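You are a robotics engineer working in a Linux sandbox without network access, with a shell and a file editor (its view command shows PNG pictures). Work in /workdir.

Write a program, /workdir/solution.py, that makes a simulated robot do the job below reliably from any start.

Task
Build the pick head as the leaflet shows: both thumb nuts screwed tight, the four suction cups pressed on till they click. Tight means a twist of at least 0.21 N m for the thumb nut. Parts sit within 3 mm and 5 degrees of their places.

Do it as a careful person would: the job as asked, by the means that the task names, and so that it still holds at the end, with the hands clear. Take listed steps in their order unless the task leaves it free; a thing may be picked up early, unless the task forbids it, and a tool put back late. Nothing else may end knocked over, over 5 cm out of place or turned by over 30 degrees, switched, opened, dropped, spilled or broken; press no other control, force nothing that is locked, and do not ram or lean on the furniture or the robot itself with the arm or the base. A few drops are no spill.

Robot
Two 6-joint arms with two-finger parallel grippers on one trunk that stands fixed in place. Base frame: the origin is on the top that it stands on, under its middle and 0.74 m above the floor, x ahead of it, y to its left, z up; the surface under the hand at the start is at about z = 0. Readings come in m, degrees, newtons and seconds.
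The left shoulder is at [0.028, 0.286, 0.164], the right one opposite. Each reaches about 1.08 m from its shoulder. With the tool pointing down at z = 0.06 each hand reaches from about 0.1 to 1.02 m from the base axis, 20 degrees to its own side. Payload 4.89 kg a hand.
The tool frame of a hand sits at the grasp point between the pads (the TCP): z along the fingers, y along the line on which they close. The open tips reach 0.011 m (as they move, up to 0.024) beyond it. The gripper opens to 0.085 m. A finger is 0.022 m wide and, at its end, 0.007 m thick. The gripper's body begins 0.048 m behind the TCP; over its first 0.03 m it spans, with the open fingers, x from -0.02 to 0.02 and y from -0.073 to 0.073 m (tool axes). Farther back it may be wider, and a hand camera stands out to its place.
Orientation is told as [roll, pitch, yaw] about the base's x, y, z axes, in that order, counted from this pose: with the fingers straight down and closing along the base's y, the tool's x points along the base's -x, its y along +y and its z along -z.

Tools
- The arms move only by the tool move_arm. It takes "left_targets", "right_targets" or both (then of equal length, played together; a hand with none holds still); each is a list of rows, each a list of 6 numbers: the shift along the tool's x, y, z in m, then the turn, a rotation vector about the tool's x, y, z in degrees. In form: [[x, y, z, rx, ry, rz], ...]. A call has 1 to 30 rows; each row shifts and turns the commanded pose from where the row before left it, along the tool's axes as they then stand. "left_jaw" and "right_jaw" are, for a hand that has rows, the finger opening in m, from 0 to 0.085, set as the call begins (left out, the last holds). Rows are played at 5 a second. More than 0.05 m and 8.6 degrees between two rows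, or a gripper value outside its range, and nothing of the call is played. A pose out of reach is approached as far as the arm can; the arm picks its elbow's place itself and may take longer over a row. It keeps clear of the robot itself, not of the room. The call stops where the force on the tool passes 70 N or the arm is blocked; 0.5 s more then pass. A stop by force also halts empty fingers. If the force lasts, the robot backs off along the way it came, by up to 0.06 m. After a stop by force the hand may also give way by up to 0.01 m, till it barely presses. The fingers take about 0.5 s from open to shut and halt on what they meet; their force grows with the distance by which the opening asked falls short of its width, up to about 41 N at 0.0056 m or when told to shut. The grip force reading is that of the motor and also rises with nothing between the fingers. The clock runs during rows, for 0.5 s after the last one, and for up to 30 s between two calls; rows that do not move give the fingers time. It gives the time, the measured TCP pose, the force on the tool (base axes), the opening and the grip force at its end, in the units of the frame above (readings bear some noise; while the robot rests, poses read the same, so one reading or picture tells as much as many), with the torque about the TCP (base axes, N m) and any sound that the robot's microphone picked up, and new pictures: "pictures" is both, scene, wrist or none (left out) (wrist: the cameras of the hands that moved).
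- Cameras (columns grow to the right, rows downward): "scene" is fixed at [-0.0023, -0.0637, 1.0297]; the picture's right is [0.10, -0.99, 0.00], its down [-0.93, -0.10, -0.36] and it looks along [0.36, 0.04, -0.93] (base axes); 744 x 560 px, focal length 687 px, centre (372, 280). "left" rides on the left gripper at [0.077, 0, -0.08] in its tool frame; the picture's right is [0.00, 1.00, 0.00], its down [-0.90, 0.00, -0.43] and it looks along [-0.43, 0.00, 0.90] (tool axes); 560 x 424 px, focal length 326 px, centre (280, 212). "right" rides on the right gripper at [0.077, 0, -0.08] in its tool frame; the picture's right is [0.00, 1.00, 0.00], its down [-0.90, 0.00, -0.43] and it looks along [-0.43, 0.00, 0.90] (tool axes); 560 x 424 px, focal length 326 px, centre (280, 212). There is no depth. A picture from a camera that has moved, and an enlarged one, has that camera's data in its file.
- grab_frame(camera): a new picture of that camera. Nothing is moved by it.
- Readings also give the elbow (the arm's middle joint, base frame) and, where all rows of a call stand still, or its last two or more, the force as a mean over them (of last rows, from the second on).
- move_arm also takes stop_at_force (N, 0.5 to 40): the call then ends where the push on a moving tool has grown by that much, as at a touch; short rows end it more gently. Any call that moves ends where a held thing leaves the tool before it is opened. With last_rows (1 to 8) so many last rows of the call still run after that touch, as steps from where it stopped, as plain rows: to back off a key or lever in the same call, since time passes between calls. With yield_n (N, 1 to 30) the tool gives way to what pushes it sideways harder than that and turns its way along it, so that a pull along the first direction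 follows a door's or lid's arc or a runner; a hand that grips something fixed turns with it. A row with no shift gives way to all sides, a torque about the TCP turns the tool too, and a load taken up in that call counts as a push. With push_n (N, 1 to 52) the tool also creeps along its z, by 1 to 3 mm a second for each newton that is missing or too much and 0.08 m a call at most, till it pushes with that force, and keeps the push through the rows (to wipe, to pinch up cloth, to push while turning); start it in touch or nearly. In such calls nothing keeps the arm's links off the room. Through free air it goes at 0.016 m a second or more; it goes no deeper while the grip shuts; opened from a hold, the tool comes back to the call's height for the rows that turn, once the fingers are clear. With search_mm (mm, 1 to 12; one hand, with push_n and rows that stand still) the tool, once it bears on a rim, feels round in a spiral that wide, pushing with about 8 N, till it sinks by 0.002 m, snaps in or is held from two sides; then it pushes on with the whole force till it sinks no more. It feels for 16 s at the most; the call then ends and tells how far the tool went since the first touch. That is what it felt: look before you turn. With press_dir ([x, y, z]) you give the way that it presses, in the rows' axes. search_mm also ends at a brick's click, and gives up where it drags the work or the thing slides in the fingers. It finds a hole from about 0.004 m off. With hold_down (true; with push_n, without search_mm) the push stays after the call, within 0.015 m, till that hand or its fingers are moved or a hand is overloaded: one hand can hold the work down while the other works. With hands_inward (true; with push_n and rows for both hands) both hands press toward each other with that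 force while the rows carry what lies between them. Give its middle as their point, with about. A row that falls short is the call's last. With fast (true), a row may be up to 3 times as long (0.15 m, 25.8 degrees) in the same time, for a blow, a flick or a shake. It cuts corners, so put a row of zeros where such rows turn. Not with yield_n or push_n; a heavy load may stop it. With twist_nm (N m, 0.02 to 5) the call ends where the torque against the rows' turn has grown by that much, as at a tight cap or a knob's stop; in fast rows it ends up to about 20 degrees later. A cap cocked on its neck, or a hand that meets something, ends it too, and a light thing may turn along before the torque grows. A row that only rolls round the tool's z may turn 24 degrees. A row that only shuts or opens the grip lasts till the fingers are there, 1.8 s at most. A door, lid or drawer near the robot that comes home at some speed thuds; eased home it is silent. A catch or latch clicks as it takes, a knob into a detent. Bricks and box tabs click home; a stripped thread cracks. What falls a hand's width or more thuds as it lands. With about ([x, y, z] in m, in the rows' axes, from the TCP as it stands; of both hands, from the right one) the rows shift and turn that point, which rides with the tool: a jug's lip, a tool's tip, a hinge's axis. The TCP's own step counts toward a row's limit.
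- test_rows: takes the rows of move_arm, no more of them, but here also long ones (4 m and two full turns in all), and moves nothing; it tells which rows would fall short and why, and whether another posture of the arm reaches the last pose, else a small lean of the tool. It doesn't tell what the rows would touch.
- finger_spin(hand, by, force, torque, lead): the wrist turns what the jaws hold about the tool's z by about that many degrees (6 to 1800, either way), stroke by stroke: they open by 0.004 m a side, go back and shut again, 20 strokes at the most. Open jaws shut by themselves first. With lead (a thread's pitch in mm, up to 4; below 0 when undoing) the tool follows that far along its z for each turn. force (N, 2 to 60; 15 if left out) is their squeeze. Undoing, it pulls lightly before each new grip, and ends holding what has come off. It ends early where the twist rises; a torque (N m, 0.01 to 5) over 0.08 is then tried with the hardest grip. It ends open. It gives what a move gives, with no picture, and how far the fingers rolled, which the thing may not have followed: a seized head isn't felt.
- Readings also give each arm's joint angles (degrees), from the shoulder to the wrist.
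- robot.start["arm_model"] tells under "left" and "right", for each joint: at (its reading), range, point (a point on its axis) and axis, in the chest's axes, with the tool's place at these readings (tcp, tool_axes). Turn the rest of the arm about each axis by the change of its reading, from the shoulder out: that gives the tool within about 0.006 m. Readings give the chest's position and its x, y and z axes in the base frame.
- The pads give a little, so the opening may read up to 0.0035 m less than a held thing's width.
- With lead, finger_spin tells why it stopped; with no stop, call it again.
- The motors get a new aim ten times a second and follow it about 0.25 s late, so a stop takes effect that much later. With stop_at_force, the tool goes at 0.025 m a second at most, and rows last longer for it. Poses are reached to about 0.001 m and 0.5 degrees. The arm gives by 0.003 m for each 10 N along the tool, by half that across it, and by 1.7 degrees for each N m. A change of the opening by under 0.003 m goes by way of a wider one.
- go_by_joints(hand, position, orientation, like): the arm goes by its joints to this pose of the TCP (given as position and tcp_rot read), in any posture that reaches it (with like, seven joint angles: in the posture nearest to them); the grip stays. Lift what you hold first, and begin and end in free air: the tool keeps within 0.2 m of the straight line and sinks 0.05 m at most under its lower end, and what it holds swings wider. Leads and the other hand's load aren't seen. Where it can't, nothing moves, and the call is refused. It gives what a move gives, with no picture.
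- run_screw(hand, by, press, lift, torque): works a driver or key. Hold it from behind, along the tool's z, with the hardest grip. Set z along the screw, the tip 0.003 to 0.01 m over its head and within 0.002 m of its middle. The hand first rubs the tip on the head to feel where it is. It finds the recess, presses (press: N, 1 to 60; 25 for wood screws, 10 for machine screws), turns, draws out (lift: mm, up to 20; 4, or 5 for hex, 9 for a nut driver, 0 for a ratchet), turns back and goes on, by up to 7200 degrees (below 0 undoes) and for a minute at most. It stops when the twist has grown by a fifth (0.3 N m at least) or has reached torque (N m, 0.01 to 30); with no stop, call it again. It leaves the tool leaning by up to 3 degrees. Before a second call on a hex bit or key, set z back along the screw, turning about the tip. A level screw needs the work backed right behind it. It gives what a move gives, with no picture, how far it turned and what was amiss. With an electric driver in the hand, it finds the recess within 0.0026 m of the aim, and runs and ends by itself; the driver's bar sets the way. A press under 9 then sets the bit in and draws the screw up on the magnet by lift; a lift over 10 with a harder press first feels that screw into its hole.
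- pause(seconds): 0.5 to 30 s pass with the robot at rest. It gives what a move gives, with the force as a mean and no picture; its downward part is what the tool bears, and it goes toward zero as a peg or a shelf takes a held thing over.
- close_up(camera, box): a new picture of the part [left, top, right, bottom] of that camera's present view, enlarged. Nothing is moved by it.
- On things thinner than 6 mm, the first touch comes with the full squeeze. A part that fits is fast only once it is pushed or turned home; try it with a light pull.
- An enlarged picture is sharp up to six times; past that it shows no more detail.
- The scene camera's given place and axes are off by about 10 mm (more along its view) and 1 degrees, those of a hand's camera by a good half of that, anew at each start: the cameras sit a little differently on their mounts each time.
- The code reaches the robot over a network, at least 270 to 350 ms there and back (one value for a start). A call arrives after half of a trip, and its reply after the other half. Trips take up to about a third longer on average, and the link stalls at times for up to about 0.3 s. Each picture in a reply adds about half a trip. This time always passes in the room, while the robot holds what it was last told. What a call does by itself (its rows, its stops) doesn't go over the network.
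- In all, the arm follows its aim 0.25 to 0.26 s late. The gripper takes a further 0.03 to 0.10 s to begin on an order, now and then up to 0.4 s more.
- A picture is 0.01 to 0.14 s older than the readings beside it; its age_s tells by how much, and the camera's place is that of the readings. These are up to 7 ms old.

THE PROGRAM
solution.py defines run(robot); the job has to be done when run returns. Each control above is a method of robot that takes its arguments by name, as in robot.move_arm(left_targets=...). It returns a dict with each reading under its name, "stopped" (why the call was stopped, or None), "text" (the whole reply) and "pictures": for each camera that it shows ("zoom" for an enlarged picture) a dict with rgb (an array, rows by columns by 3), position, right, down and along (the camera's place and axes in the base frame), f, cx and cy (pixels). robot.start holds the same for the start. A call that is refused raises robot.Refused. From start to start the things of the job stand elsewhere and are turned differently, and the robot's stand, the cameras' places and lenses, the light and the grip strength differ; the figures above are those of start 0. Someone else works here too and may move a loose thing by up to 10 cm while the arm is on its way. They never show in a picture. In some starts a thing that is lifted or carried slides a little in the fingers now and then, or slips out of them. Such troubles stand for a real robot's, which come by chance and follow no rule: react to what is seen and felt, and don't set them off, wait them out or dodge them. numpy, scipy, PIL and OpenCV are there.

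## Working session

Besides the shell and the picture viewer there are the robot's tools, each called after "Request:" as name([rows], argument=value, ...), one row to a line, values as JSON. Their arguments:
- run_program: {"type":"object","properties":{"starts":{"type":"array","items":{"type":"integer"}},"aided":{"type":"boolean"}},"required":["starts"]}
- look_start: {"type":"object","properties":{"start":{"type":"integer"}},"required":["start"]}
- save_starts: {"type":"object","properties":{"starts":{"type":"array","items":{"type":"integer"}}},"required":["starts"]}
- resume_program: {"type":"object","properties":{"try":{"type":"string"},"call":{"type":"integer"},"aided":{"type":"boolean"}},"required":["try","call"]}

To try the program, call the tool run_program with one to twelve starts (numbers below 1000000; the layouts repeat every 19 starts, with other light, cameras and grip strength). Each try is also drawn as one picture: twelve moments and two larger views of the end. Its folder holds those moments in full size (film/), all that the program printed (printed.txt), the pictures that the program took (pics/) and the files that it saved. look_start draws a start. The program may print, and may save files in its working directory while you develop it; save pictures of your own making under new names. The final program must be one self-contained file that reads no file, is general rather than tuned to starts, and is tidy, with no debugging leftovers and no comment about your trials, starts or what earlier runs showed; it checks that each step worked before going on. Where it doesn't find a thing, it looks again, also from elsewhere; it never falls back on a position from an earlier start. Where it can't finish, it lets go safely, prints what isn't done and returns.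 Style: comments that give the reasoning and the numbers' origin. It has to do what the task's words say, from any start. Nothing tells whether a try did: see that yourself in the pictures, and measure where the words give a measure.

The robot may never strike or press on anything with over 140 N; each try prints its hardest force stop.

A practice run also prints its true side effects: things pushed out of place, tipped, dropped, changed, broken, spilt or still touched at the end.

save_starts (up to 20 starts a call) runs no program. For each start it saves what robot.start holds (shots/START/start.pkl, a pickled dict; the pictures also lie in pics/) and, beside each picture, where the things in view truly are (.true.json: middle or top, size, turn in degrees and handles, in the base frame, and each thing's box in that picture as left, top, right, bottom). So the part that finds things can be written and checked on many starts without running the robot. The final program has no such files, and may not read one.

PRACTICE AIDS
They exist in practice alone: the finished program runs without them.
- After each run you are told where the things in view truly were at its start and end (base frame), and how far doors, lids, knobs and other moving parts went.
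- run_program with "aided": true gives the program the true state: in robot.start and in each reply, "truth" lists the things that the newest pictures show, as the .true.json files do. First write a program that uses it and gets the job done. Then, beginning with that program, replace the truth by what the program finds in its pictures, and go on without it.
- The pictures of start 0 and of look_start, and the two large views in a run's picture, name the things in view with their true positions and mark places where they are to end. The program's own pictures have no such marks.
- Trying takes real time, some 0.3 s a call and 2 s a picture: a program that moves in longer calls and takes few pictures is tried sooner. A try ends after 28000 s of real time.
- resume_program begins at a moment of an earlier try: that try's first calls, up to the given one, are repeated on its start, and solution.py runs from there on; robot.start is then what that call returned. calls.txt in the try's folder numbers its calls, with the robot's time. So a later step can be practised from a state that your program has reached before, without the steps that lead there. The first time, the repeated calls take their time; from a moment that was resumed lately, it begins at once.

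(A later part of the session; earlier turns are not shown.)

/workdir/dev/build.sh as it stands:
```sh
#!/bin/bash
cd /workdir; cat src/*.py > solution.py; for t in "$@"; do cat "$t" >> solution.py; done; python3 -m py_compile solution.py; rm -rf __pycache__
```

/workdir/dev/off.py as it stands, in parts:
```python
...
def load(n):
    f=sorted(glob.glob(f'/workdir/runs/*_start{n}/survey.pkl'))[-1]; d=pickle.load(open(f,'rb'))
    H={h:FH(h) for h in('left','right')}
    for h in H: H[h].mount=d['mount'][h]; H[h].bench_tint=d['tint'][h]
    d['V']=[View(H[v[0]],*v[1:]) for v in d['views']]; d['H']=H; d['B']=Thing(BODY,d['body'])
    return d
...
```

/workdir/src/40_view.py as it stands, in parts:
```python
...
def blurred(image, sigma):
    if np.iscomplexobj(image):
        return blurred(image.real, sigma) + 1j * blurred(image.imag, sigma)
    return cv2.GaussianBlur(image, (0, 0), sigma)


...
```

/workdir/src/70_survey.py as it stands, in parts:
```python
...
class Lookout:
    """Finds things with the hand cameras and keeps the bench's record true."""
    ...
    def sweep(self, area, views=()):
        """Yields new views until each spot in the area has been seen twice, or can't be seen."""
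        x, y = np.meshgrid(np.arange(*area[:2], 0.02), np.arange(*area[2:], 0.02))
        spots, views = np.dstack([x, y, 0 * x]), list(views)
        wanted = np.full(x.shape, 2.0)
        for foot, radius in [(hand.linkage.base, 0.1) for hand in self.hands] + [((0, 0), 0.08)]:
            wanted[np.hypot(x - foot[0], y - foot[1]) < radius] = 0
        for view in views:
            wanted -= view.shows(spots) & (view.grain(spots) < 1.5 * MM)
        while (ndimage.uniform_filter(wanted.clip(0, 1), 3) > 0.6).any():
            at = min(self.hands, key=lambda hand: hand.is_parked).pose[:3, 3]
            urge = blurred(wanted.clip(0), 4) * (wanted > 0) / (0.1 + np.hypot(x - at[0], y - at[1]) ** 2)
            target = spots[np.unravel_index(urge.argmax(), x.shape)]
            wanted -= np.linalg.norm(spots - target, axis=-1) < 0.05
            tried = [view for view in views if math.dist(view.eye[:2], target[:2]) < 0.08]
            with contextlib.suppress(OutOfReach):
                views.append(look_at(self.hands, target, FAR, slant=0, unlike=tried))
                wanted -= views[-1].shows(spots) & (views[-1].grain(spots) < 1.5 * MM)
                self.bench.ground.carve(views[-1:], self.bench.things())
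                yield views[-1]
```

View /workdir/pics/m.png

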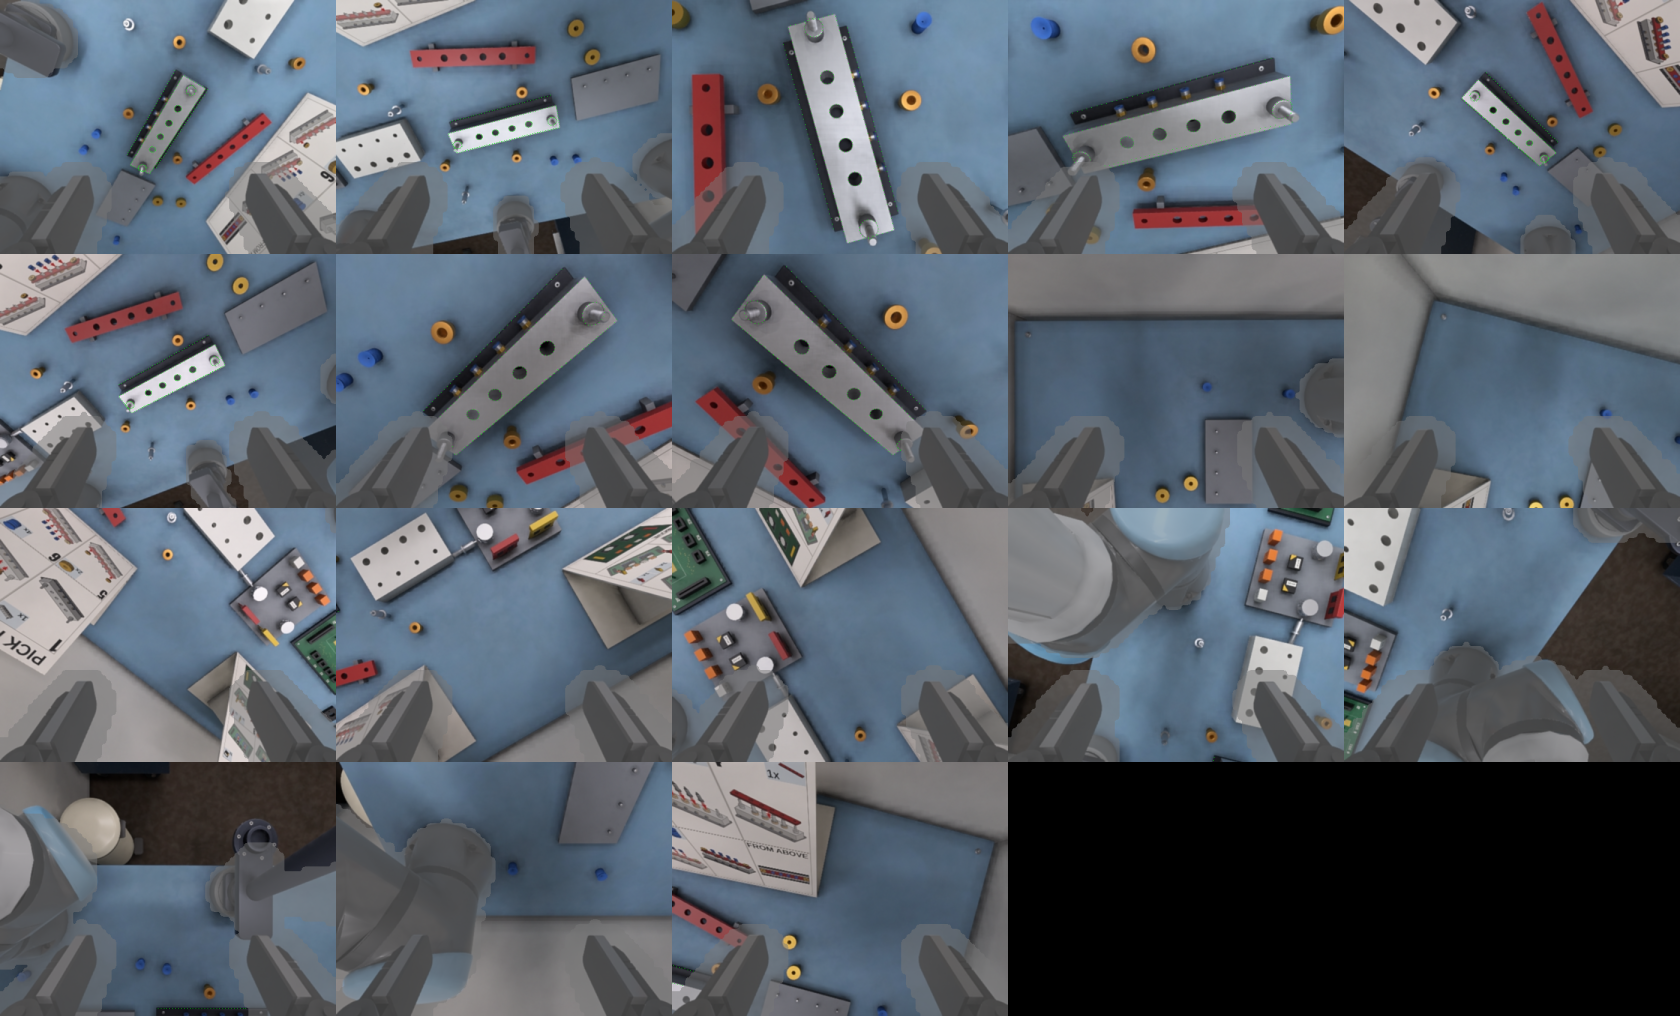

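View /workdir/runs/009_start18/film.png

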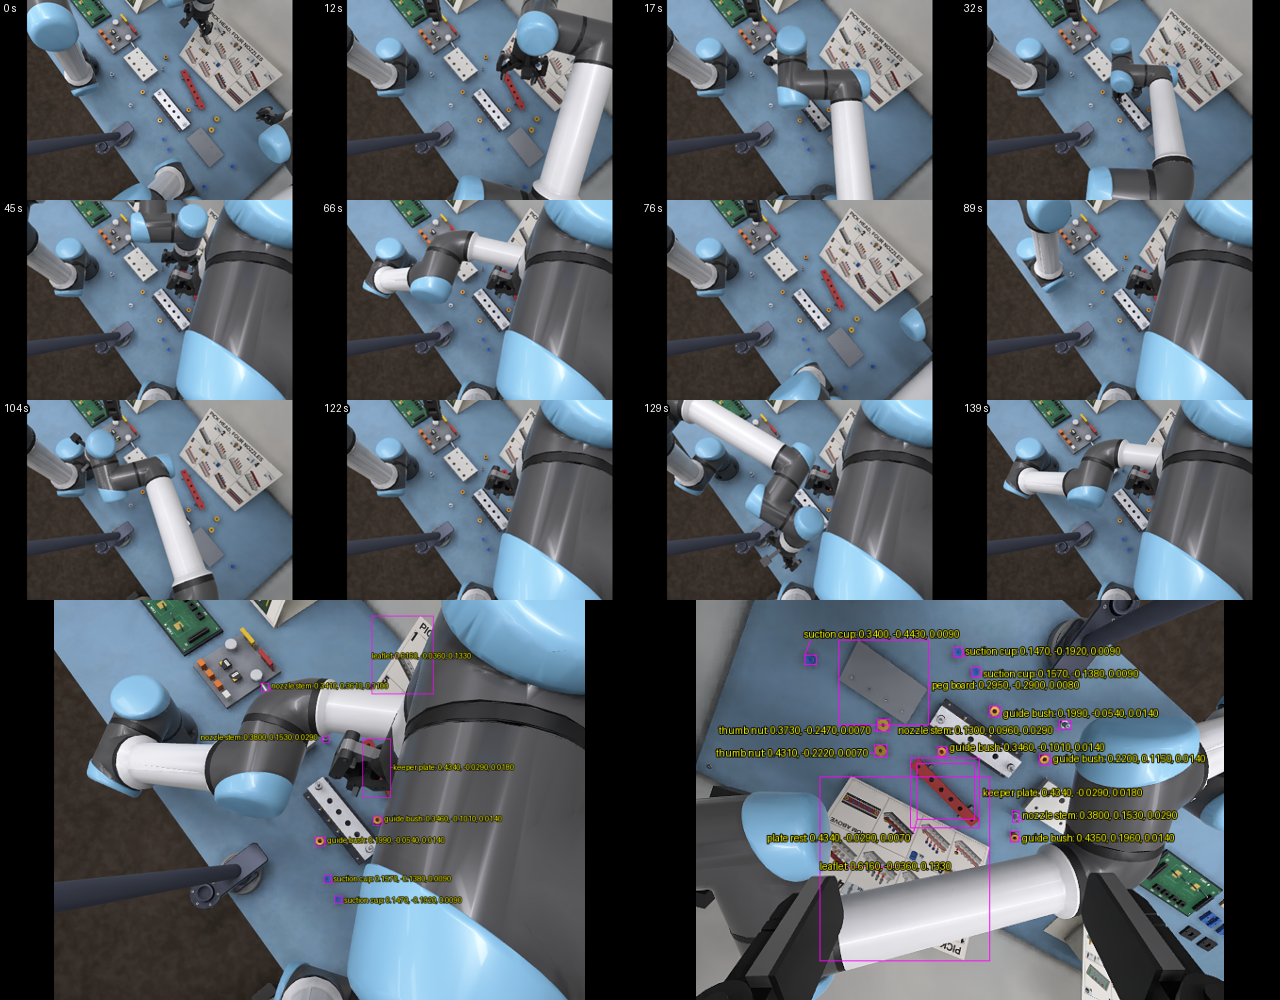

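```bash
cd /workdir && python3 - <<'E'
p='/workdir/src/70_survey.py'; s=open(p).read()
s=s.replace("urge = blurred(wanted.clip(0), 4) * (wanted > 0) / (0.1 + np.hypot(x - at[0], y - at[1]) ** 2)",
"urge = (ndimage.gaussian_filter(wanted.clip(0), 4, mode=\"constant\") * (wanted > 0)\n                    / (0.2 + np.hypot(x - at[0], y - at[1]) ** 2))")
open(p,'w').write(s)
E
dev/build.sh dev/tail_survey.py
(for i in $(seq 40); do sleep 15; free -m | awk 'NR==2{printf "%s ",$3}'; pgrep -fc python; done > /tmp/mem.log 2>&1 &)
```

```text
(no output)
```

Request:
run_program(starts=[0,1,2,3,4,5,7,9,10,11,16,17], aided=true)

```text
start 0: the program ran to its end; ended at 160 s after 52 calls; force stops 0; side effects: none; picture: runs/010_start0/film.png
truly, at the start (base frame, m): guide bush middle [0.195, 0.002, 0.014], turned 56.0 degrees; nozzle stem middle [0.228, 0.29, 0.029], turned -147.0 degrees; guide bush middle [0.178, 0.147, 0.014], turned -33.0 degrees; nozzle stem middle [0.5, 0.159, 0.029], turned 69.0 degrees; guide bush middle [0.303, 0.293, 0.014], turned 41.0 degrees; nozzle stem middle [0.114, 0.036, 0.029], turned 57.0 degrees; guide bush middle [0.45, 0.153, 0.014], turned -39.0 degrees; nozzle stem middle [0.395, 0.142, 0.029], turned -65.0 degrees; keeper plate middle [0.409, -0.023, 0.018], turned -81.0 degrees; suction cup middle [0.425, -0.208, 0.009], turned -87.0 degrees; suction cup middle [0.417, -0.247, 0.009], turned 72.0 degrees; suction cup middle [0.35, -0.049, 0.009], turned -101.0 degrees; suction cup middle [0.377, -0.175, 0.009], turned 146.0 degrees; thumb nut middle [0.201, -0.318, 0.007], turned -75.0 degrees; thumb nut middle [0.425, -0.375, 0.007], turned 33.0 degrees; leaflet middle [0.616, -0.109, 0.133],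 turned -94.0 degrees
truly, at the end (base frame, m): guide bush middle [0.195, 0.002, 0.014], turned 56.0 degrees; nozzle stem middle [0.228, 0.29, 0.029], turned -147.0 degrees; guide bush middle [0.178, 0.147, 0.014], turned -33.0 degrees; nozzle stem middle [0.114, 0.036, 0.029], turned 57.0 degrees; suction cup middle [0.417, -0.247, 0.009], turned 72.0 degrees; thumb nut middle [0.201, -0.318, 0.007], turned -75.0 degrees; thumb nut middle [0.425, -0.375, 0.007], turned 33.0 degrees; white relay middle [0.245, 0.36, 0.02], turned -90.0 degrees; nozzle rack middle [0.295, 0.15, 0.016], turned -90.0 degrees; heat sink middle [0.343, 0.36, 0.018], turned -90.0 degrees; orange relay middle [0.245, 0.48, 0.02], turned -90.0 degrees
20 views 57.4 159.9 real 196 cpu 30

start 1: the program ran to its end; ended at 166 s after 56 calls; force stops 0; side effects: none; picture: runs/010_start1/film.png
truly, at the start (base frame, m): guide bush middle [0.444, 0.158, 0.014], turned -66.0 degrees; nozzle stem middle [0.153, 0.097, 0.029], turned -98.0 degrees; guide bush middle [0.194, 0.041, 0.014], turned 53.0 degrees; nozzle stem middle [0.206, 0.167, 0.029], turned -49.0 degrees; guide bush middle [0.432, 0.247, 0.014], turned -104.0 degrees; guide bush middle [0.415, 0.344, 0.014], turned 32.0 degrees; nozzle stem middle [0.373, 0.113, 0.029], turned -22.0 degrees; keeper plate middle [0.426, -0.023, 0.018], turned -86.0 degrees; suction cup middle [0.357, 0.031, 0.009], turned -35.0 degrees; suction cup middle [0.483, -0.231, 0.009], turned -79.0 degrees; suction cup middle [0.343, -0.149, 0.009], turned -14.0 degrees; suction cup middle [0.126, -0.205, 0.019], turned 134.0 degrees; thumb nut middle [0.191, -0.296, 0.017], turned 14.0 degrees; thumb nut middle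 [0.524, -0.222, 0.007], turned -97.0 degrees; leaflet middle [0.583, 0.045, 0.133], turned -92.0 degrees; red plug-in card middle [0.39, 0.478, 0.028], turned 0.0 degrees
truly, at the end (base frame, m): guide bush middle [0.444, 0.158, 0.014], turned -66.0 degrees; nozzle stem middle [0.153, 0.097, 0.029], turned -98.0 degrees; guide bush middle [0.194, 0.041, 0.014], turned 53.0 degrees; nozzle stem middle [0.206, 0.167, 0.029], turned -49.0 degrees; guide bush middle [0.432, 0.247, 0.014], turned -104.0 degrees; nozzle stem middle [0.195, 0.376, 0.029], turned -82.0 degrees; guide bush middle [0.415, 0.344, 0.014], turned 32.0 degrees; nozzle stem middle [0.373, 0.113, 0.029], turned -22.0 degrees; keeper plate middle [0.426, -0.023, 0.018], turned -86.0 degrees; suction cup middle [0.357, 0.031, 0.009], turned -35.0 degrees; suction cup middle [0.483, -0.231, 0.009], turned -79.0 degrees; suction cup middle [0.343, -0.149, 0.009], turned -14.0 degrees; suction cup middle [0.126, -0.205, 0.019], turned 134.0 degrees; thumb nut middle [0.191, -0.296, 0.017], turned 14.0 degrees; thumb nut middle [0.524, -0.222, 0.007], turned -97.0 degrees; leaflet middle [0.583, 0.045, 0.133], turned -92.0 degrees
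20 views 65.1 165.8 real 180 cpu 20

start 2: the program ran to its end; ended at 189 s after 57 calls; force stops 0; side effects: none; picture: runs/010_start2/film.png
truly, at the start (base frame, m): guide bush middle [0.379, 0.241, 0.014], turned 104.0 degrees; nozzle stem middle [0.086, 0.051, 0.029], turned 146.0 degrees; guide bush middle [0.206, 0.204, 0.014], turned 49.0 degrees; nozzle stem middle [0.141, 0.143, 0.029], turned -75.0 degrees; guide bush middle [0.216, 0.156, 0.014], turned -143.0 degrees; nozzle stem middle [0.193, 0.043, 0.029], turned 38.0 degrees; guide bush middle [0.388, 0.068, 0.014], turned -56.0 degrees; nozzle stem middle [0.452, 0.101, 0.029], turned -95.0 degrees; keeper plate middle [0.378, -0.082, 0.018], turned -100.0 degrees; suction cup middle [0.464, 0.031, 0.009], turned -176.0 degrees; suction cup middle [0.158, -0.172, 0.009], turned 177.0 degrees; suction cup middle [0.171, -0.26, 0.009], turned 12.0 degrees; suction cup middle [0.446, -0.237, 0.009], turned 19.0 degrees; thumb nut middle [0.512, -0.346, 0.007], turned -78.0 degrees; thumb nut middle [0.137, -0.303, 0.007], turned 1.0 degrees; leaflet middle [0.611, -0.025, 0.133], turned -92.0 degrees
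truly, at the end (base frame, m): guide bush middle [0.379, 0.241, 0.014], turned 104.0 degrees; nozzle stem middle [0.086, 0.051, 0.029], turned 146.0 degrees; guide bush middle [0.206, 0.204, 0.014], turned 49.0 degrees; nozzle stem middle [0.141, 0.143, 0.029], turned -75.0 degrees; nozzle stem middle [0.193, 0.043, 0.029], turned 38.0 degrees; guide bush middle [0.388, 0.068, 0.014], turned -56.0 degrees; nozzle stem middle [0.452, 0.101, 0.029], turned -95.0 degrees; keeper plate middle [0.378, -0.082, 0.018], turned -100.0 degrees; suction cup middle [0.464, 0.031, 0.009], turned -176.0 degrees; suction cup middle [0.158, -0.172, 0.009], turned 177.0 degrees; suction cup middle [0.171, -0.26, 0.009], turned 12.0 degrees; thumb nut middle [0.512, -0.346, 0.007], turned -78.0 degrees; thumb nut middle [0.137, -0.303, 0.007], turned 1.0 degrees; nozzle rack middle [0.295, 0.15, 0.016], turned -90.0 degrees; white relay middle [0.245, 0.36, 0.02], turned -90.0 degrees; orange relay middle [0.245, 0.4, 0.02], turned -90.0 degrees
22 views 65.5 188.4 real 225 cpu 35

start 3: the program ran to its end; ended at 159 s after 55 calls; force stops 0; side effects: none; picture: runs/010_start3/film.png
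truly, at the start (base frame, m): guide bush middle [0.277, 0.359, 0.014], turned 100.0 degrees; nozzle stem middle [0.407, 0.264, 0.029], turned -112.0 degrees; guide bush middle [0.213, 0.374, 0.014], turned 100.0 degrees; nozzle stem middle [0.284, 0.155, 0.036], turned 117.0 degrees; guide bush middle [0.189, 0.061, 0.014], turned -14.0 degrees; nozzle stem middle [0.177, 0.109, 0.029], turned -48.0 degrees; guide bush middle [0.443, -0.044, 0.014], turned -53.0 degrees; nozzle stem middle [0.347, -0.122, 0.029], turned 68.0 degrees; keeper plate middle [0.389, 0.085, 0.018], turned -87.0 degrees; suction cup middle [0.196, -0.031, 0.009], turned 34.0 degrees; suction cup middle [0.124, 0.009, 0.009], turned 101.0 degrees; suction cup middle [0.384, -0.061, 0.009], turned 80.0 degrees; suction cup middle [0.171, -0.131, 0.009], turned -164.0 degrees; thumb nut middle [0.391, -0.111, 0.007], turned 90.0 degrees; thumb nut middle [0.156, -0.27, 0.007], turned 97.0 degrees; leaflet middle [0.59, 0.076, 0.133], turned -96.0 degrees
truly, at the end (base frame, m): guide bush middle [0.277, 0.359, 0.014], turned 100.0 degrees; nozzle stem middle [0.407, 0.264, 0.029], turned -112.0 degrees; guide bush middle [0.213, 0.374, 0.014], turned 100.0 degrees; nozzle stem middle [0.284, 0.155, 0.036], turned 117.0 degrees; guide bush middle [0.189, 0.061, 0.014], turned -14.0 degrees; nozzle stem middle [0.177, 0.109, 0.029], turned -48.0 degrees; guide bush middle [0.443, -0.044, 0.014], turned -53.0 degrees; nozzle stem middle [0.347, -0.122, 0.029], turned 68.0 degrees; keeper plate middle [0.389, 0.085, 0.018], turned -87.0 degrees; suction cup middle [0.196, -0.031, 0.009], turned 34.0 degrees; suction cup middle [0.124, 0.009, 0.009], turned 101.0 degrees; suction cup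 middle [0.384, -0.061, 0.009], turned 80.0 degrees; suction cup middle [0.171, -0.131, 0.009], turned -164.0 degrees; thumb nut middle [0.391, -0.111, 0.007], turned 90.0 degrees; thumb nut middle [0.156, -0.27, 0.007], turned 97.0 degrees; peg board middle [0.295, -0.24, 0.008], turned -90.0 degrees
20 views 64.8 158.8 real 172 cpu 15

start 4: the program ran to its end; ended at 127 s after 41 calls; force stops 0; side effects: none; picture: runs/010_start4/film.png
truly, at the start (base frame, m): nozzle stem middle [0.321, 0.206, 0.029], turned -152.0 degrees; guide bush middle [0.148, 0.012, 0.014], turned 131.0 degrees; nozzle stem middle [0.364, 0.297, 0.008], turned 121.0 degrees; guide bush middle [0.351, 0.247, 0.014], turned 104.0 degrees; nozzle stem middle [0.343, 0.402, 0.029], turned -180.0 degrees; nozzle stem middle [0.139, 0.101, 0.029], turned -26.0 degrees; keeper plate middle [0.369, 0.042, 0.018], turned -79.0 degrees; suction cup middle [0.11, -0.163, 0.009], turned -123.0 degrees; suction cup middle [0.145, -0.118, 0.009], turned 62.0 degrees; suction cup middle [0.314, -0.108, 0.009], turned 128.0 degrees; suction cup middle [0.371, -0.15, 0.009], turned -63.0 degrees; thumb nut middle [0.065, -0.278, 0.007], turned 41.0 degrees; thumb nut middle [0.117, -0.233, 0.007], turned -95.0 degrees; leaflet middle [0.554, 0.027, 0.133], turned -89.0 degrees; plate rest middle [0.369, 0.042, 0.007], turned -79.0 degrees; pick head body middle [0.23, 0.005, 0.035], turned -90.0 degrees
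truly, at the end (base frame, m): guide bush middle [0.17, 0.288, 0.014], turned -99.0 degrees; nozzle stem middle [0.321, 0.206, 0.029], turned -152.0 degrees; guide bush middle [0.148, 0.012, 0.014], turned 131.0 degrees; nozzle stem middle [0.364, 0.297, 0.008], turned 121.0 degrees; guide bush middle [0.351, 0.247, 0.014], turned 104.0 degrees; nozzle stem middle [0.343, 0.402, 0.029], turned -180.0 degrees; guide bush middle [0.212, 0.368, 0.014], turned 20.0 degrees; nozzle stem middle [0.139, 0.101, 0.029], turned -26.0 degrees; keeper plate middle [0.369, 0.042, 0.018], turned -79.0 degrees; suction cup middle [0.11, -0.163, 0.009], turned -123.0 degrees; suction cup middle [0.145, -0.118, 0.009], turned 62.0 degrees; suction cup middle [0.314, -0.108, 0.009], turned 128.0 degrees; suction cup middle [0.371, -0.15, 0.009], turned -63.0 degrees; thumb nut middle [0.065, -0.278, 0.007], turned 41.0 degrees; thumb nut middle [0.117, -0.233, 0.007], turned -95.0 degrees; nozzle rack middle [0.245, 0.25, 0.016], turned -90.0 degrees
16 views 61.8 126.7 real 163 cpu 24

start 5: the program crashed; ended at 23 s after 10 calls; force stops 0; side effects: none; picture: runs/010_start5/film.png
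truly, at the start (base frame, m): guide bush middle [0.374, 0.034, 0.014], turned 97.0 degrees; nozzle stem middle [0.126, 0.037, 0.029], turned -29.0 degrees; guide bush middle [0.419, -0.071, 0.014], turned -164.0 degrees; nozzle stem middle [0.396, 0.108, 0.029], turned 35.0 degrees; guide bush middle [0.396, -0.135, 0.014], turned 36.0 degrees; guide bush middle [0.451, -0.266, 0.014], turned -177.0 degrees; nozzle stem middle [0.139, -0.132, 0.029], turned -91.0 degrees; keeper plate middle [0.4, -0.295, 0.018], turned -90.0 degrees; suction cup middle [0.358, -0.4, 0.009], turned 167.0 degrees; suction cup middle [0.322, -0.438, 0.009], turned -127.0 degrees; suction cup middle [0.134, -0.556, 0.009], turned -34.0 degrees; suction cup middle [0.399, -0.499, 0.009], turned -164.0 degrees; thumb nut middle [0.301, -0.712, 0.007], turned 146.0 degrees; thumb nut middle [0.449, -0.459, 0.007], turned -69.0 degrees; peg board middle [0.295, -0.54, 0.008], turned -90.0 degrees; nozzle rack middle [0.295, -0.05, 0.016], turned -90.0 degrees
truly, at the end (base frame, m): guide bush middle [0.374, 0.034, 0.014], turned 97.0 degrees; nozzle stem middle [0.126, 0.037, 0.029], turned -29.0 degrees; guide bush middle [0.419, -0.071, 0.014], turned -164.0 degrees; nozzle stem middle [0.396, 0.108, 0.029], turned 35.0 degrees; guide bush middle [0.396, -0.135, 0.014], turned 36.0 degrees; guide bush middle [0.451, -0.266, 0.014], turned -177.0 degrees; nozzle stem middle [0.139, -0.132, 0.029], turned -91.0 degrees; keeper plate middle [0.4, -0.295, 0.018], turned -90.0 degrees; suction cup middle [0.358, -0.4, 0.009], turned 167.0 degrees; suction cup middle [0.322, -0.438, 0.009], turned -127.0 degrees; suction cup middle [0.399, -0.499, 0.009], turned -164.0 degrees; thumb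 nut middle [0.301, -0.712, 0.007], turned 146.0 degrees; thumb nut middle [0.449, -0.459, 0.007], turned -69.0 degrees; pick head body middle [0.28, -0.295, 0.035], turned -90.0 degrees; peg board middle [0.295, -0.54, 0.008], turned -90.0 degrees; plate rest middle [0.4, -0.295, 0.007], turned -90.0 degrees
Traceback (most recent call last):
  File "solution.py", line 1021, in run
    views=L.calibrate()
  File "solution.py", line 958, in calibrate
    view = look_at([hand], body.middle, distance, unlike=own[-2:])
  File "solution.py", line 918, in look_at
    raise OutOfReach("there is no place to look from")
<run_path>.OutOfReach: there is no place to look from

start 7: the program ran to its end; ended at 165 s after 57 calls; force stops 0; side effects: none; picture: runs/010_start7/film.png
truly, at the start (base frame, m): guide bush middle [0.211, 0.261, 0.014], turned 16.0 degrees; nozzle stem middle [0.172, 0.204, 0.029], turned -16.0 degrees; guide bush middle [0.229, 0.123, 0.014], turned -117.0 degrees; nozzle stem middle [0.381, 0.245, 0.029], turned 130.0 degrees; guide bush middle [0.336, 0.302, 0.014], turned 73.0 degrees; nozzle stem middle [0.453, 0.205, 0.029], turned 112.0 degrees; guide bush middle [0.354, 0.096, 0.014], turned -20.0 degrees; nozzle stem middle [0.378, 0.35, 0.029], turned -47.0 degrees; keeper plate middle [0.433, -0.063, 0.018], turned -94.0 degrees; suction cup middle [0.205, -0.131, 0.009], turned 170.0 degrees; suction cup middle [0.23, -0.413, 0.009], turned -72.0 degrees; suction cup middle [0.325, -0.42, 0.009], turned 105.0 degrees; suction cup middle [0.236, -0.314, 0.008], turned 101.0 degrees; thumb nut middle [0.391, -0.29, 0.007], turned -24.0 degrees; thumb nut middle [0.268, -0.366, 0.017], turned -83.0 degrees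; leaflet middle [0.609, -0.127, 0.133], turned -93.0 degrees
truly, at the end (base frame, m): guide bush middle [0.211, 0.261, 0.014], turned 16.0 degrees; nozzle stem middle [0.172, 0.204, 0.029], turned -16.0 degrees; guide bush middle [0.229, 0.123, 0.014], turned -117.0 degrees; nozzle stem middle [0.381, 0.245, 0.029], turned 130.0 degrees; guide bush middle [0.336, 0.302, 0.014], turned 73.0 degrees; guide bush middle [0.354, 0.096, 0.014], turned -20.0 degrees; nozzle stem middle [0.378, 0.35, 0.029], turned -47.0 degrees; keeper plate middle [0.433, -0.063, 0.018], turned -94.0 degrees; suction cup middle [0.205, -0.131, 0.009], turned 170.0 degrees; suction cup middle [0.23, -0.413, 0.009], turned -72.0 degrees; suction cup middle [0.325, -0.42, 0.009], turned 105.0 degrees; suction cup middle [0.236, -0.314, 0.008], turned 101.0 degrees; thumb nut middle [0.391, -0.29, 0.007], turned -24.0 degrees; thumb nut middle [0.268, -0.366, 0.017], turned -83.0 degrees; peg board middle [0.295, -0.29, 0.008], turned -90.0 degrees
22 views 64.5 164.3 real 182 cpu 20

start 9: the program crashed; ended at 35 s after 14 calls; force stops 0; side effects: none; picture: runs/010_start9/film.png
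truly, at the start (base frame, m): guide bush middle [0.393, 0.04, 0.014], turned -118.0 degrees; nozzle stem middle [0.443, -0.105, 0.029], turned -12.0 degrees; guide bush middle [0.356, 0.095, 0.014], turned 156.0 degrees; nozzle stem middle [0.414, -0.03, 0.029], turned -11.0 degrees; guide bush middle [0.177, -0.295, 0.014], turned -141.0 degrees; nozzle stem middle [0.379, -0.134, 0.029], turned 72.0 degrees; guide bush middle [0.177, -0.005, 0.014], turned 160.0 degrees; nozzle stem middle [0.319, -0.149, 0.029], turned 91.0 degrees; keeper plate middle [0.391, -0.296, 0.018], turned -82.0 degrees; suction cup middle [0.415, -0.547, 0.009], turned -44.0 degrees; suction cup middle [0.202, -0.617, 0.009], turned -153.0 degrees; suction cup middle [0.191, -0.533, 0.009], turned -39.0 degrees; suction cup middle [0.443, -0.446, 0.009], turned 86.0 degrees; thumb nut middle [0.466, -0.628, 0.007], turned -4.0 degrees; leaflet middle [0.611, -0.289, 0.133], turned -91.0 degrees; peg board middle [0.295, -0.54, 0.008], turned -90.0 degrees
truly, at the end (base frame, m): guide bush middle [0.393, 0.04, 0.014], turned -118.0 degrees; nozzle stem middle [0.443, -0.105, 0.029], turned -12.0 degrees; guide bush middle [0.356, 0.095, 0.014], turned 156.0 degrees; nozzle stem middle [0.414, -0.03, 0.029], turned -11.0 degrees; guide bush middle [0.177, -0.295, 0.014], turned -141.0 degrees; nozzle stem middle [0.379, -0.134, 0.029], turned 72.0 degrees; guide bush middle [0.177, -0.005, 0.014], turned 160.0 degrees; nozzle stem middle [0.319, -0.149, 0.029], turned 91.0 degrees; keeper plate middle [0.391, -0.296, 0.018], turned -82.0 degrees; suction cup middle [0.202, -0.617, 0.009], turned -153.0 degrees; suction cup middle [0.191, -0.533, 0.009], turned -39.0 degrees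; suction cup middle [0.443, -0.446, 0.009], turned 86.0 degrees; pick head body middle [0.28, -0.295, 0.035], turned -90.0 degrees; plate rest middle [0.391, -0.296, 0.007], turned -82.0 degrees; nozzle rack middle [0.295, -0.05, 0.016], turned -90.0 degrees; peg board middle [0.295, -0.54, 0.008], turned -90.0 degrees
Traceback (most recent call last):
  File "solution.py", line 1021, in run
    views=L.calibrate()
  File "solution.py", line 958, in calibrate
    view = look_at([hand], body.middle, distance, unlike=own[-2:])
  File "solution.py", line 918, in look_at
    raise OutOfReach("there is no place to look from")
<run_path>.OutOfReach: there is no place to look from

start 10: the program ran to its end; ended at 128 s after 47 calls; force stops 0; side effects: none; picture: runs/010_start10/film.png
truly, at the start (base frame, m): guide bush middle [0.369, 0.214, 0.014], turned -52.0 degrees; nozzle stem middle [0.48, 0.193, 0.029], turned -176.0 degrees; guide bush middle [0.399, 0.149, 0.014], turned 83.0 degrees; nozzle stem middle [0.142, 0.216, 0.029], turned 144.0 degrees; guide bush middle [0.219, 0.193, 0.014], turned 27.0 degrees; nozzle stem middle [0.352, 0.121, 0.008], turned 104.0 degrees; guide bush middle [0.453, 0.242, 0.014], turned -12.0 degrees; nozzle stem middle [0.203, -0.015, 0.029], turned -121.0 degrees; keeper plate middle [0.4, 0.005, 0.018], turned -90.0 degrees; suction cup middle [0.442, 0.0, 0.009], turned -115.0 degrees; suction cup middle [0.351, 0.063, 0.009], turned 176.0 degrees; suction cup middle [0.107, -0.14, 0.009], turned -9.0 degrees; thumb nut middle [0.396, -0.178, 0.007], turned 136.0 degrees; thumb nut middle [0.098, -0.083, 0.007], turned 66.0 degrees; leaflet middle [0.59, -0.059, 0.133], turned -96.0 degrees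; plate rest middle [0.4, 0.005, 0.007], turned -90.0 degrees
truly, at the end (base frame, m): guide bush middle [0.369, 0.214, 0.014], turned -52.0 degrees; nozzle stem middle [0.48, 0.193, 0.029], turned -176.0 degrees; guide bush middle [0.399, 0.149, 0.014], turned 83.0 degrees; nozzle stem middle [0.142, 0.216, 0.029], turned 144.0 degrees; guide bush middle [0.219, 0.193, 0.014], turned 27.0 degrees; nozzle stem middle [0.352, 0.121, 0.008], turned 104.0 degrees; guide bush middle [0.453, 0.242, 0.014], turned -12.0 degrees; nozzle stem middle [0.203, -0.015, 0.029], turned -121.0 degrees; keeper plate middle [0.4, 0.005, 0.018], turned -90.0 degrees; suction cup middle [0.442, 0.0, 0.009], turned -115.0 degrees; suction cup middle [0.351, 0.063, 0.009], turned 176.0 degrees; suction cup middle [0.107, -0.14, 0.009], turned -9.0 degrees; suction cup middle [0.319, -0.395, 0.009], turned 81.0 degrees; thumb nut middle [0.396, -0.178, 0.007], turned 136.0 degrees; thumb nut middle [0.098, -0.083, 0.007], turned 66.0 degrees; peg board middle [0.295, -0.24, 0.008], turned -90.0 degrees
17 views 64.3 127.8 real 147 cpu 13

start 11: the program ran to its end; ended at 147 s after 48 calls; force stops 0; side effects: none; picture: runs/010_start11/film.png
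truly, at the start (base frame, m): guide bush middle [0.199, 0.294, 0.014], turned -111.0 degrees; nozzle stem middle [0.406, 0.151, 0.029], turned -43.0 degrees; guide bush middle [0.446, 0.071, 0.014], turned -44.0 degrees; nozzle stem middle [0.11, 0.181, 0.029], turned -24.0 degrees; guide bush middle [0.224, 0.158, 0.014], turned 57.0 degrees; nozzle stem middle [0.284, 0.216, 0.036], turned 162.0 degrees; guide bush middle [0.236, 0.395, 0.014], turned -29.0 degrees; nozzle stem middle [0.393, 0.201, 0.029], turned 145.0 degrees; keeper plate middle [0.38, -0.032, 0.018], turned -89.0 degrees; suction cup middle [0.337, -0.337, 0.019], turned -10.0 degrees; suction cup middle [0.47, -0.224, 0.009], turned -174.0 degrees; suction cup middle [0.556, -0.252, 0.009], turned -4.0 degrees; suction cup middle [0.192, -0.302, 0.009], turned 137.0 degrees; thumb nut middle [0.153, 0.051, 0.007], turned -92.0 degrees; thumb nut middle [0.135, -0.084, 0.007], turned -138.0 degrees; leaflet middle [0.593, 0.015, 0.133], turned -92.0 degrees
truly, at the end (base frame, m): guide bush middle [0.199, 0.294, 0.014], turned -111.0 degrees; nozzle stem middle [0.406, 0.151, 0.029], turned -43.0 degrees; guide bush middle [0.446, 0.071, 0.014], turned -44.0 degrees; nozzle stem middle [0.11, 0.181, 0.029], turned -24.0 degrees; guide bush middle [0.224, 0.158, 0.014], turned 57.0 degrees; nozzle stem middle [0.284, 0.216, 0.036], turned 162.0 degrees; guide bush middle [0.236, 0.395, 0.014], turned -29.0 degrees; nozzle stem middle [0.393, 0.201, 0.029], turned 145.0 degrees; keeper plate middle [0.38, -0.032, 0.018], turned -89.0 degrees; suction cup middle [0.337, -0.337, 0.019], turned -10.0 degrees; suction cup middle [0.47, -0.224, 0.009], turned -174.0 degrees; suction cup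 middle [0.556, -0.252, 0.009], turned -4.0 degrees; suction cup middle [0.192, -0.302, 0.009], turned 137.0 degrees; thumb nut middle [0.153, 0.051, 0.007], turned -92.0 degrees; thumb nut middle [0.135, -0.084, 0.007], turned -138.0 degrees; nozzle rack middle [0.313, 0.237, 0.016], turned -90.0 degrees
18 views 66.7 146.4 real 173 cpu 25

start 16: the program ran to its end; ended at 135 s after 42 calls; force stops 0; side effects: none; picture: runs/010_start16/film.png
truly, at the start (base frame, m): guide bush middle [0.389, 0.206, 0.014], turned 25.0 degrees; nozzle stem middle [0.15, 0.078, 0.029], turned 179.0 degrees; guide bush middle [0.401, 0.081, 0.014], turned -118.0 degrees; guide bush middle [0.327, 0.23, 0.014], turned 25.0 degrees; nozzle stem middle [0.302, 0.401, 0.029], turned -178.0 degrees; guide bush middle [0.125, 0.216, 0.014], turned -164.0 degrees; keeper plate middle [0.344, -0.033, 0.018], turned -86.0 degrees; suction cup middle [0.095, -0.096, 0.009], turned 101.0 degrees; suction cup middle [0.202, -0.157, 0.009], turned 158.0 degrees; suction cup middle [0.138, -0.202, 0.009], turned 115.0 degrees; suction cup middle [0.106, -0.026, 0.009], turned -123.0 degrees; thumb nut middle [0.028, -0.224, 0.007], turned -78.0 degrees; thumb nut middle [0.188, -0.284, 0.013], turned 127.0 degrees; leaflet middle [0.562, 0.041, 0.133], turned -95.0 degrees; red plug-in card middle [0.34, 0.478, 0.028], turned 0.0 degrees; yellow plug-in card middle [0.34, 0.562, 0.028], turned 0.0 degrees
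truly, at the end (base frame, m): guide bush middle [0.389, 0.206, 0.014], turned 25.0 degrees; nozzle stem middle [0.15, 0.078, 0.029], turned 179.0 degrees; guide bush middle [0.401, 0.081, 0.014], turned -118.0 degrees; nozzle stem middle [0.163, 0.364, 0.029], turned 131.0 degrees; guide bush middle [0.327, 0.23, 0.014], turned 25.0 degrees; nozzle stem middle [0.302, 0.401, 0.029], turned -178.0 degrees; nozzle stem middle [0.227, 0.384, 0.029], turned 74.0 degrees; keeper plate middle [0.344, -0.033, 0.018], turned -86.0 degrees; suction cup middle [0.095, -0.096, 0.009], turned 101.0 degrees; suction cup middle [0.202, -0.157, 0.009], turned 158.0 degrees; suction cup middle [0.138, -0.202, 0.009], turned 115.0 degrees; suction cup middle [0.106, -0.026, 0.009], turned -123.0 degrees; thumb nut middle [0.028, -0.224, 0.007], turned -78.0 degrees; thumb nut middle [0.188, -0.284, 0.013], turned 127.0 degrees; peg board middle [0.245, -0.288, 0.008], turned -82.0 degrees; leaflet middle [0.562, 0.041, 0.133], turned -95.0 degrees
16 views 62.7 134.6 real 160 cpu 22

start 17: the program ran to its end; ended at 152 s after 53 calls; force stops 0; side effects: none; picture: runs/010_start17/film.png
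truly, at the start (base frame, m): guide bush middle [0.33, 0.401, 0.014], turned 90.0 degrees; nozzle stem middle [0.123, 0.228, 0.029], turned -117.0 degrees; guide bush middle [0.43, 0.284, 0.014], turned 57.0 degrees; nozzle stem middle [0.145, 0.183, 0.029], turned -57.0 degrees; guide bush middle [0.226, 0.258, 0.014], turned -109.0 degrees; nozzle stem middle [0.383, 0.247, 0.029], turned -137.0 degrees; guide bush middle [0.419, 0.196, 0.014], turned 121.0 degrees; keeper plate middle [0.418, 0.042, 0.018], turned -100.0 degrees; suction cup middle [0.109, -0.006, 0.009], turned -78.0 degrees; suction cup middle [0.188, -0.2, 0.009], turned 34.0 degrees; suction cup middle [0.178, -0.161, 0.009], turned -161.0 degrees; suction cup middle [0.453, -0.124, 0.009], turned 80.0 degrees; thumb nut middle [0.416, -0.34, 0.007], turned -174.0 degrees; thumb nut middle [0.169, -0.352, 0.007], turned -70.0 degrees; leaflet middle [0.6, 0.077, 0.133], turned -87.0 degrees; plate rest middle [0.418, 0.042, 0.007], turned -100.0 degrees
truly, at the end (base frame, m): guide bush middle [0.33, 0.401, 0.014], turned 90.0 degrees; nozzle stem middle [0.123, 0.228, 0.029], turned -117.0 degrees; guide bush middle [0.43, 0.284, 0.014], turned 57.0 degrees; nozzle stem middle [0.145, 0.183, 0.029], turned -57.0 degrees; guide bush middle [0.226, 0.258, 0.014], turned -109.0 degrees; nozzle stem middle [0.383, 0.247, 0.029], turned -137.0 degrees; guide bush middle [0.419, 0.196, 0.014], turned 121.0 degrees; nozzle stem middle [0.246, 0.393, 0.029], turned -54.0 degrees; keeper plate middle [0.418, 0.042, 0.018], turned -100.0 degrees; suction cup middle [0.109, -0.006, 0.009], turned -78.0 degrees; suction cup middle [0.188, -0.2, 0.009], turned 34.0 degrees; suction cup middle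 [0.178, -0.161, 0.009], turned -161.0 degrees; suction cup middle [0.453, -0.124, 0.009], turned 80.0 degrees; thumb nut middle [0.416, -0.34, 0.007], turned -174.0 degrees; thumb nut middle [0.169, -0.352, 0.007], turned -70.0 degrees; plate rest middle [0.418, 0.042, 0.007], turned -100.0 degrees
20 views 64.6 151.8 real 170 cpu 18
```

```bash
cd /workdir && cat /tmp/mem.log | tr '\n' '|'; echo; cut -c1-150 runs/010_start5/calls.txt | tail -7; ls runs/010_start5/pics; cat > dev/t8.py <<'E'
from off import *
import json
for n in (5,9):
    f=sorted(glob.glob(f'/workdir/runs/010_start{n}/pics/*[tf].json'))
    for x in f: 
        j=json.load(open(x)); print(x[-18:],np.round(j['position'],2),np.round(j['along'],2))
E
cd dev; python3 t8.py
```

```text
287 1|535 17|822 33|1060 49|1172 49|1066 43|1095 41|1110 41|1124 41|1140 41|1145 41|1158 41|1059 35|963 30|586 14|465 6|362 2|
4 9.4 s move_arm
5 12.1 s move_arm
6 12.5 s grab_frame
7 18.1 s move_arm
8 18.4 s grab_frame
9 22.1 s move_arm
10 22.5 s grab_frame
000_left.json
000_left.png
000_right.json
000_right.png
000_scene.json
000_scene.png
008_right.json
008_right.png
011_right.json
011_right.png
013_right.json
013_right.png
pics/000_left.json [ 0.31 -0.    0.43] [ 0.43  0.   -0.9 ]
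ics/000_right.json [ 0.08 -0.67  0.36] [ 0.43  0.   -0.9 ]
ics/008_right.json [ 0.3  -0.1   0.54] [ 0.  0. -1.]
ics/011_right.json [ 0.12 -0.38  0.42] [ 0.36  0.22 -0.91]
ics/013_right.json [ 0.19 -0.45  0.42] [ 0.21  0.37 -0.91]
pics/000_left.json [ 0.48 -0.06  0.39] [ 0.43 -0.   -0.9 ]
ics/000_right.json [ 0.23 -0.77  0.38] [ 0.43  0.   -0.9 ]
ics/008_right.json [ 0.3  -0.1   0.55] [ 0.01  0.   -1.  ]
ics/011_right.json [ 0.11 -0.34  0.42] [ 0.41  0.11 -0.91]
ics/014_right.json [ 0.43 -0.21  0.42] [-0.37 -0.21 -0.91]
ics/016_right.json [ 0.26 -0.21  0.23] [ 0.11 -0.4  -0.91]
ics/019_right.json [ 0.19 -0.32  0.22] [ 0.41  0.11 -0.9 ]
```

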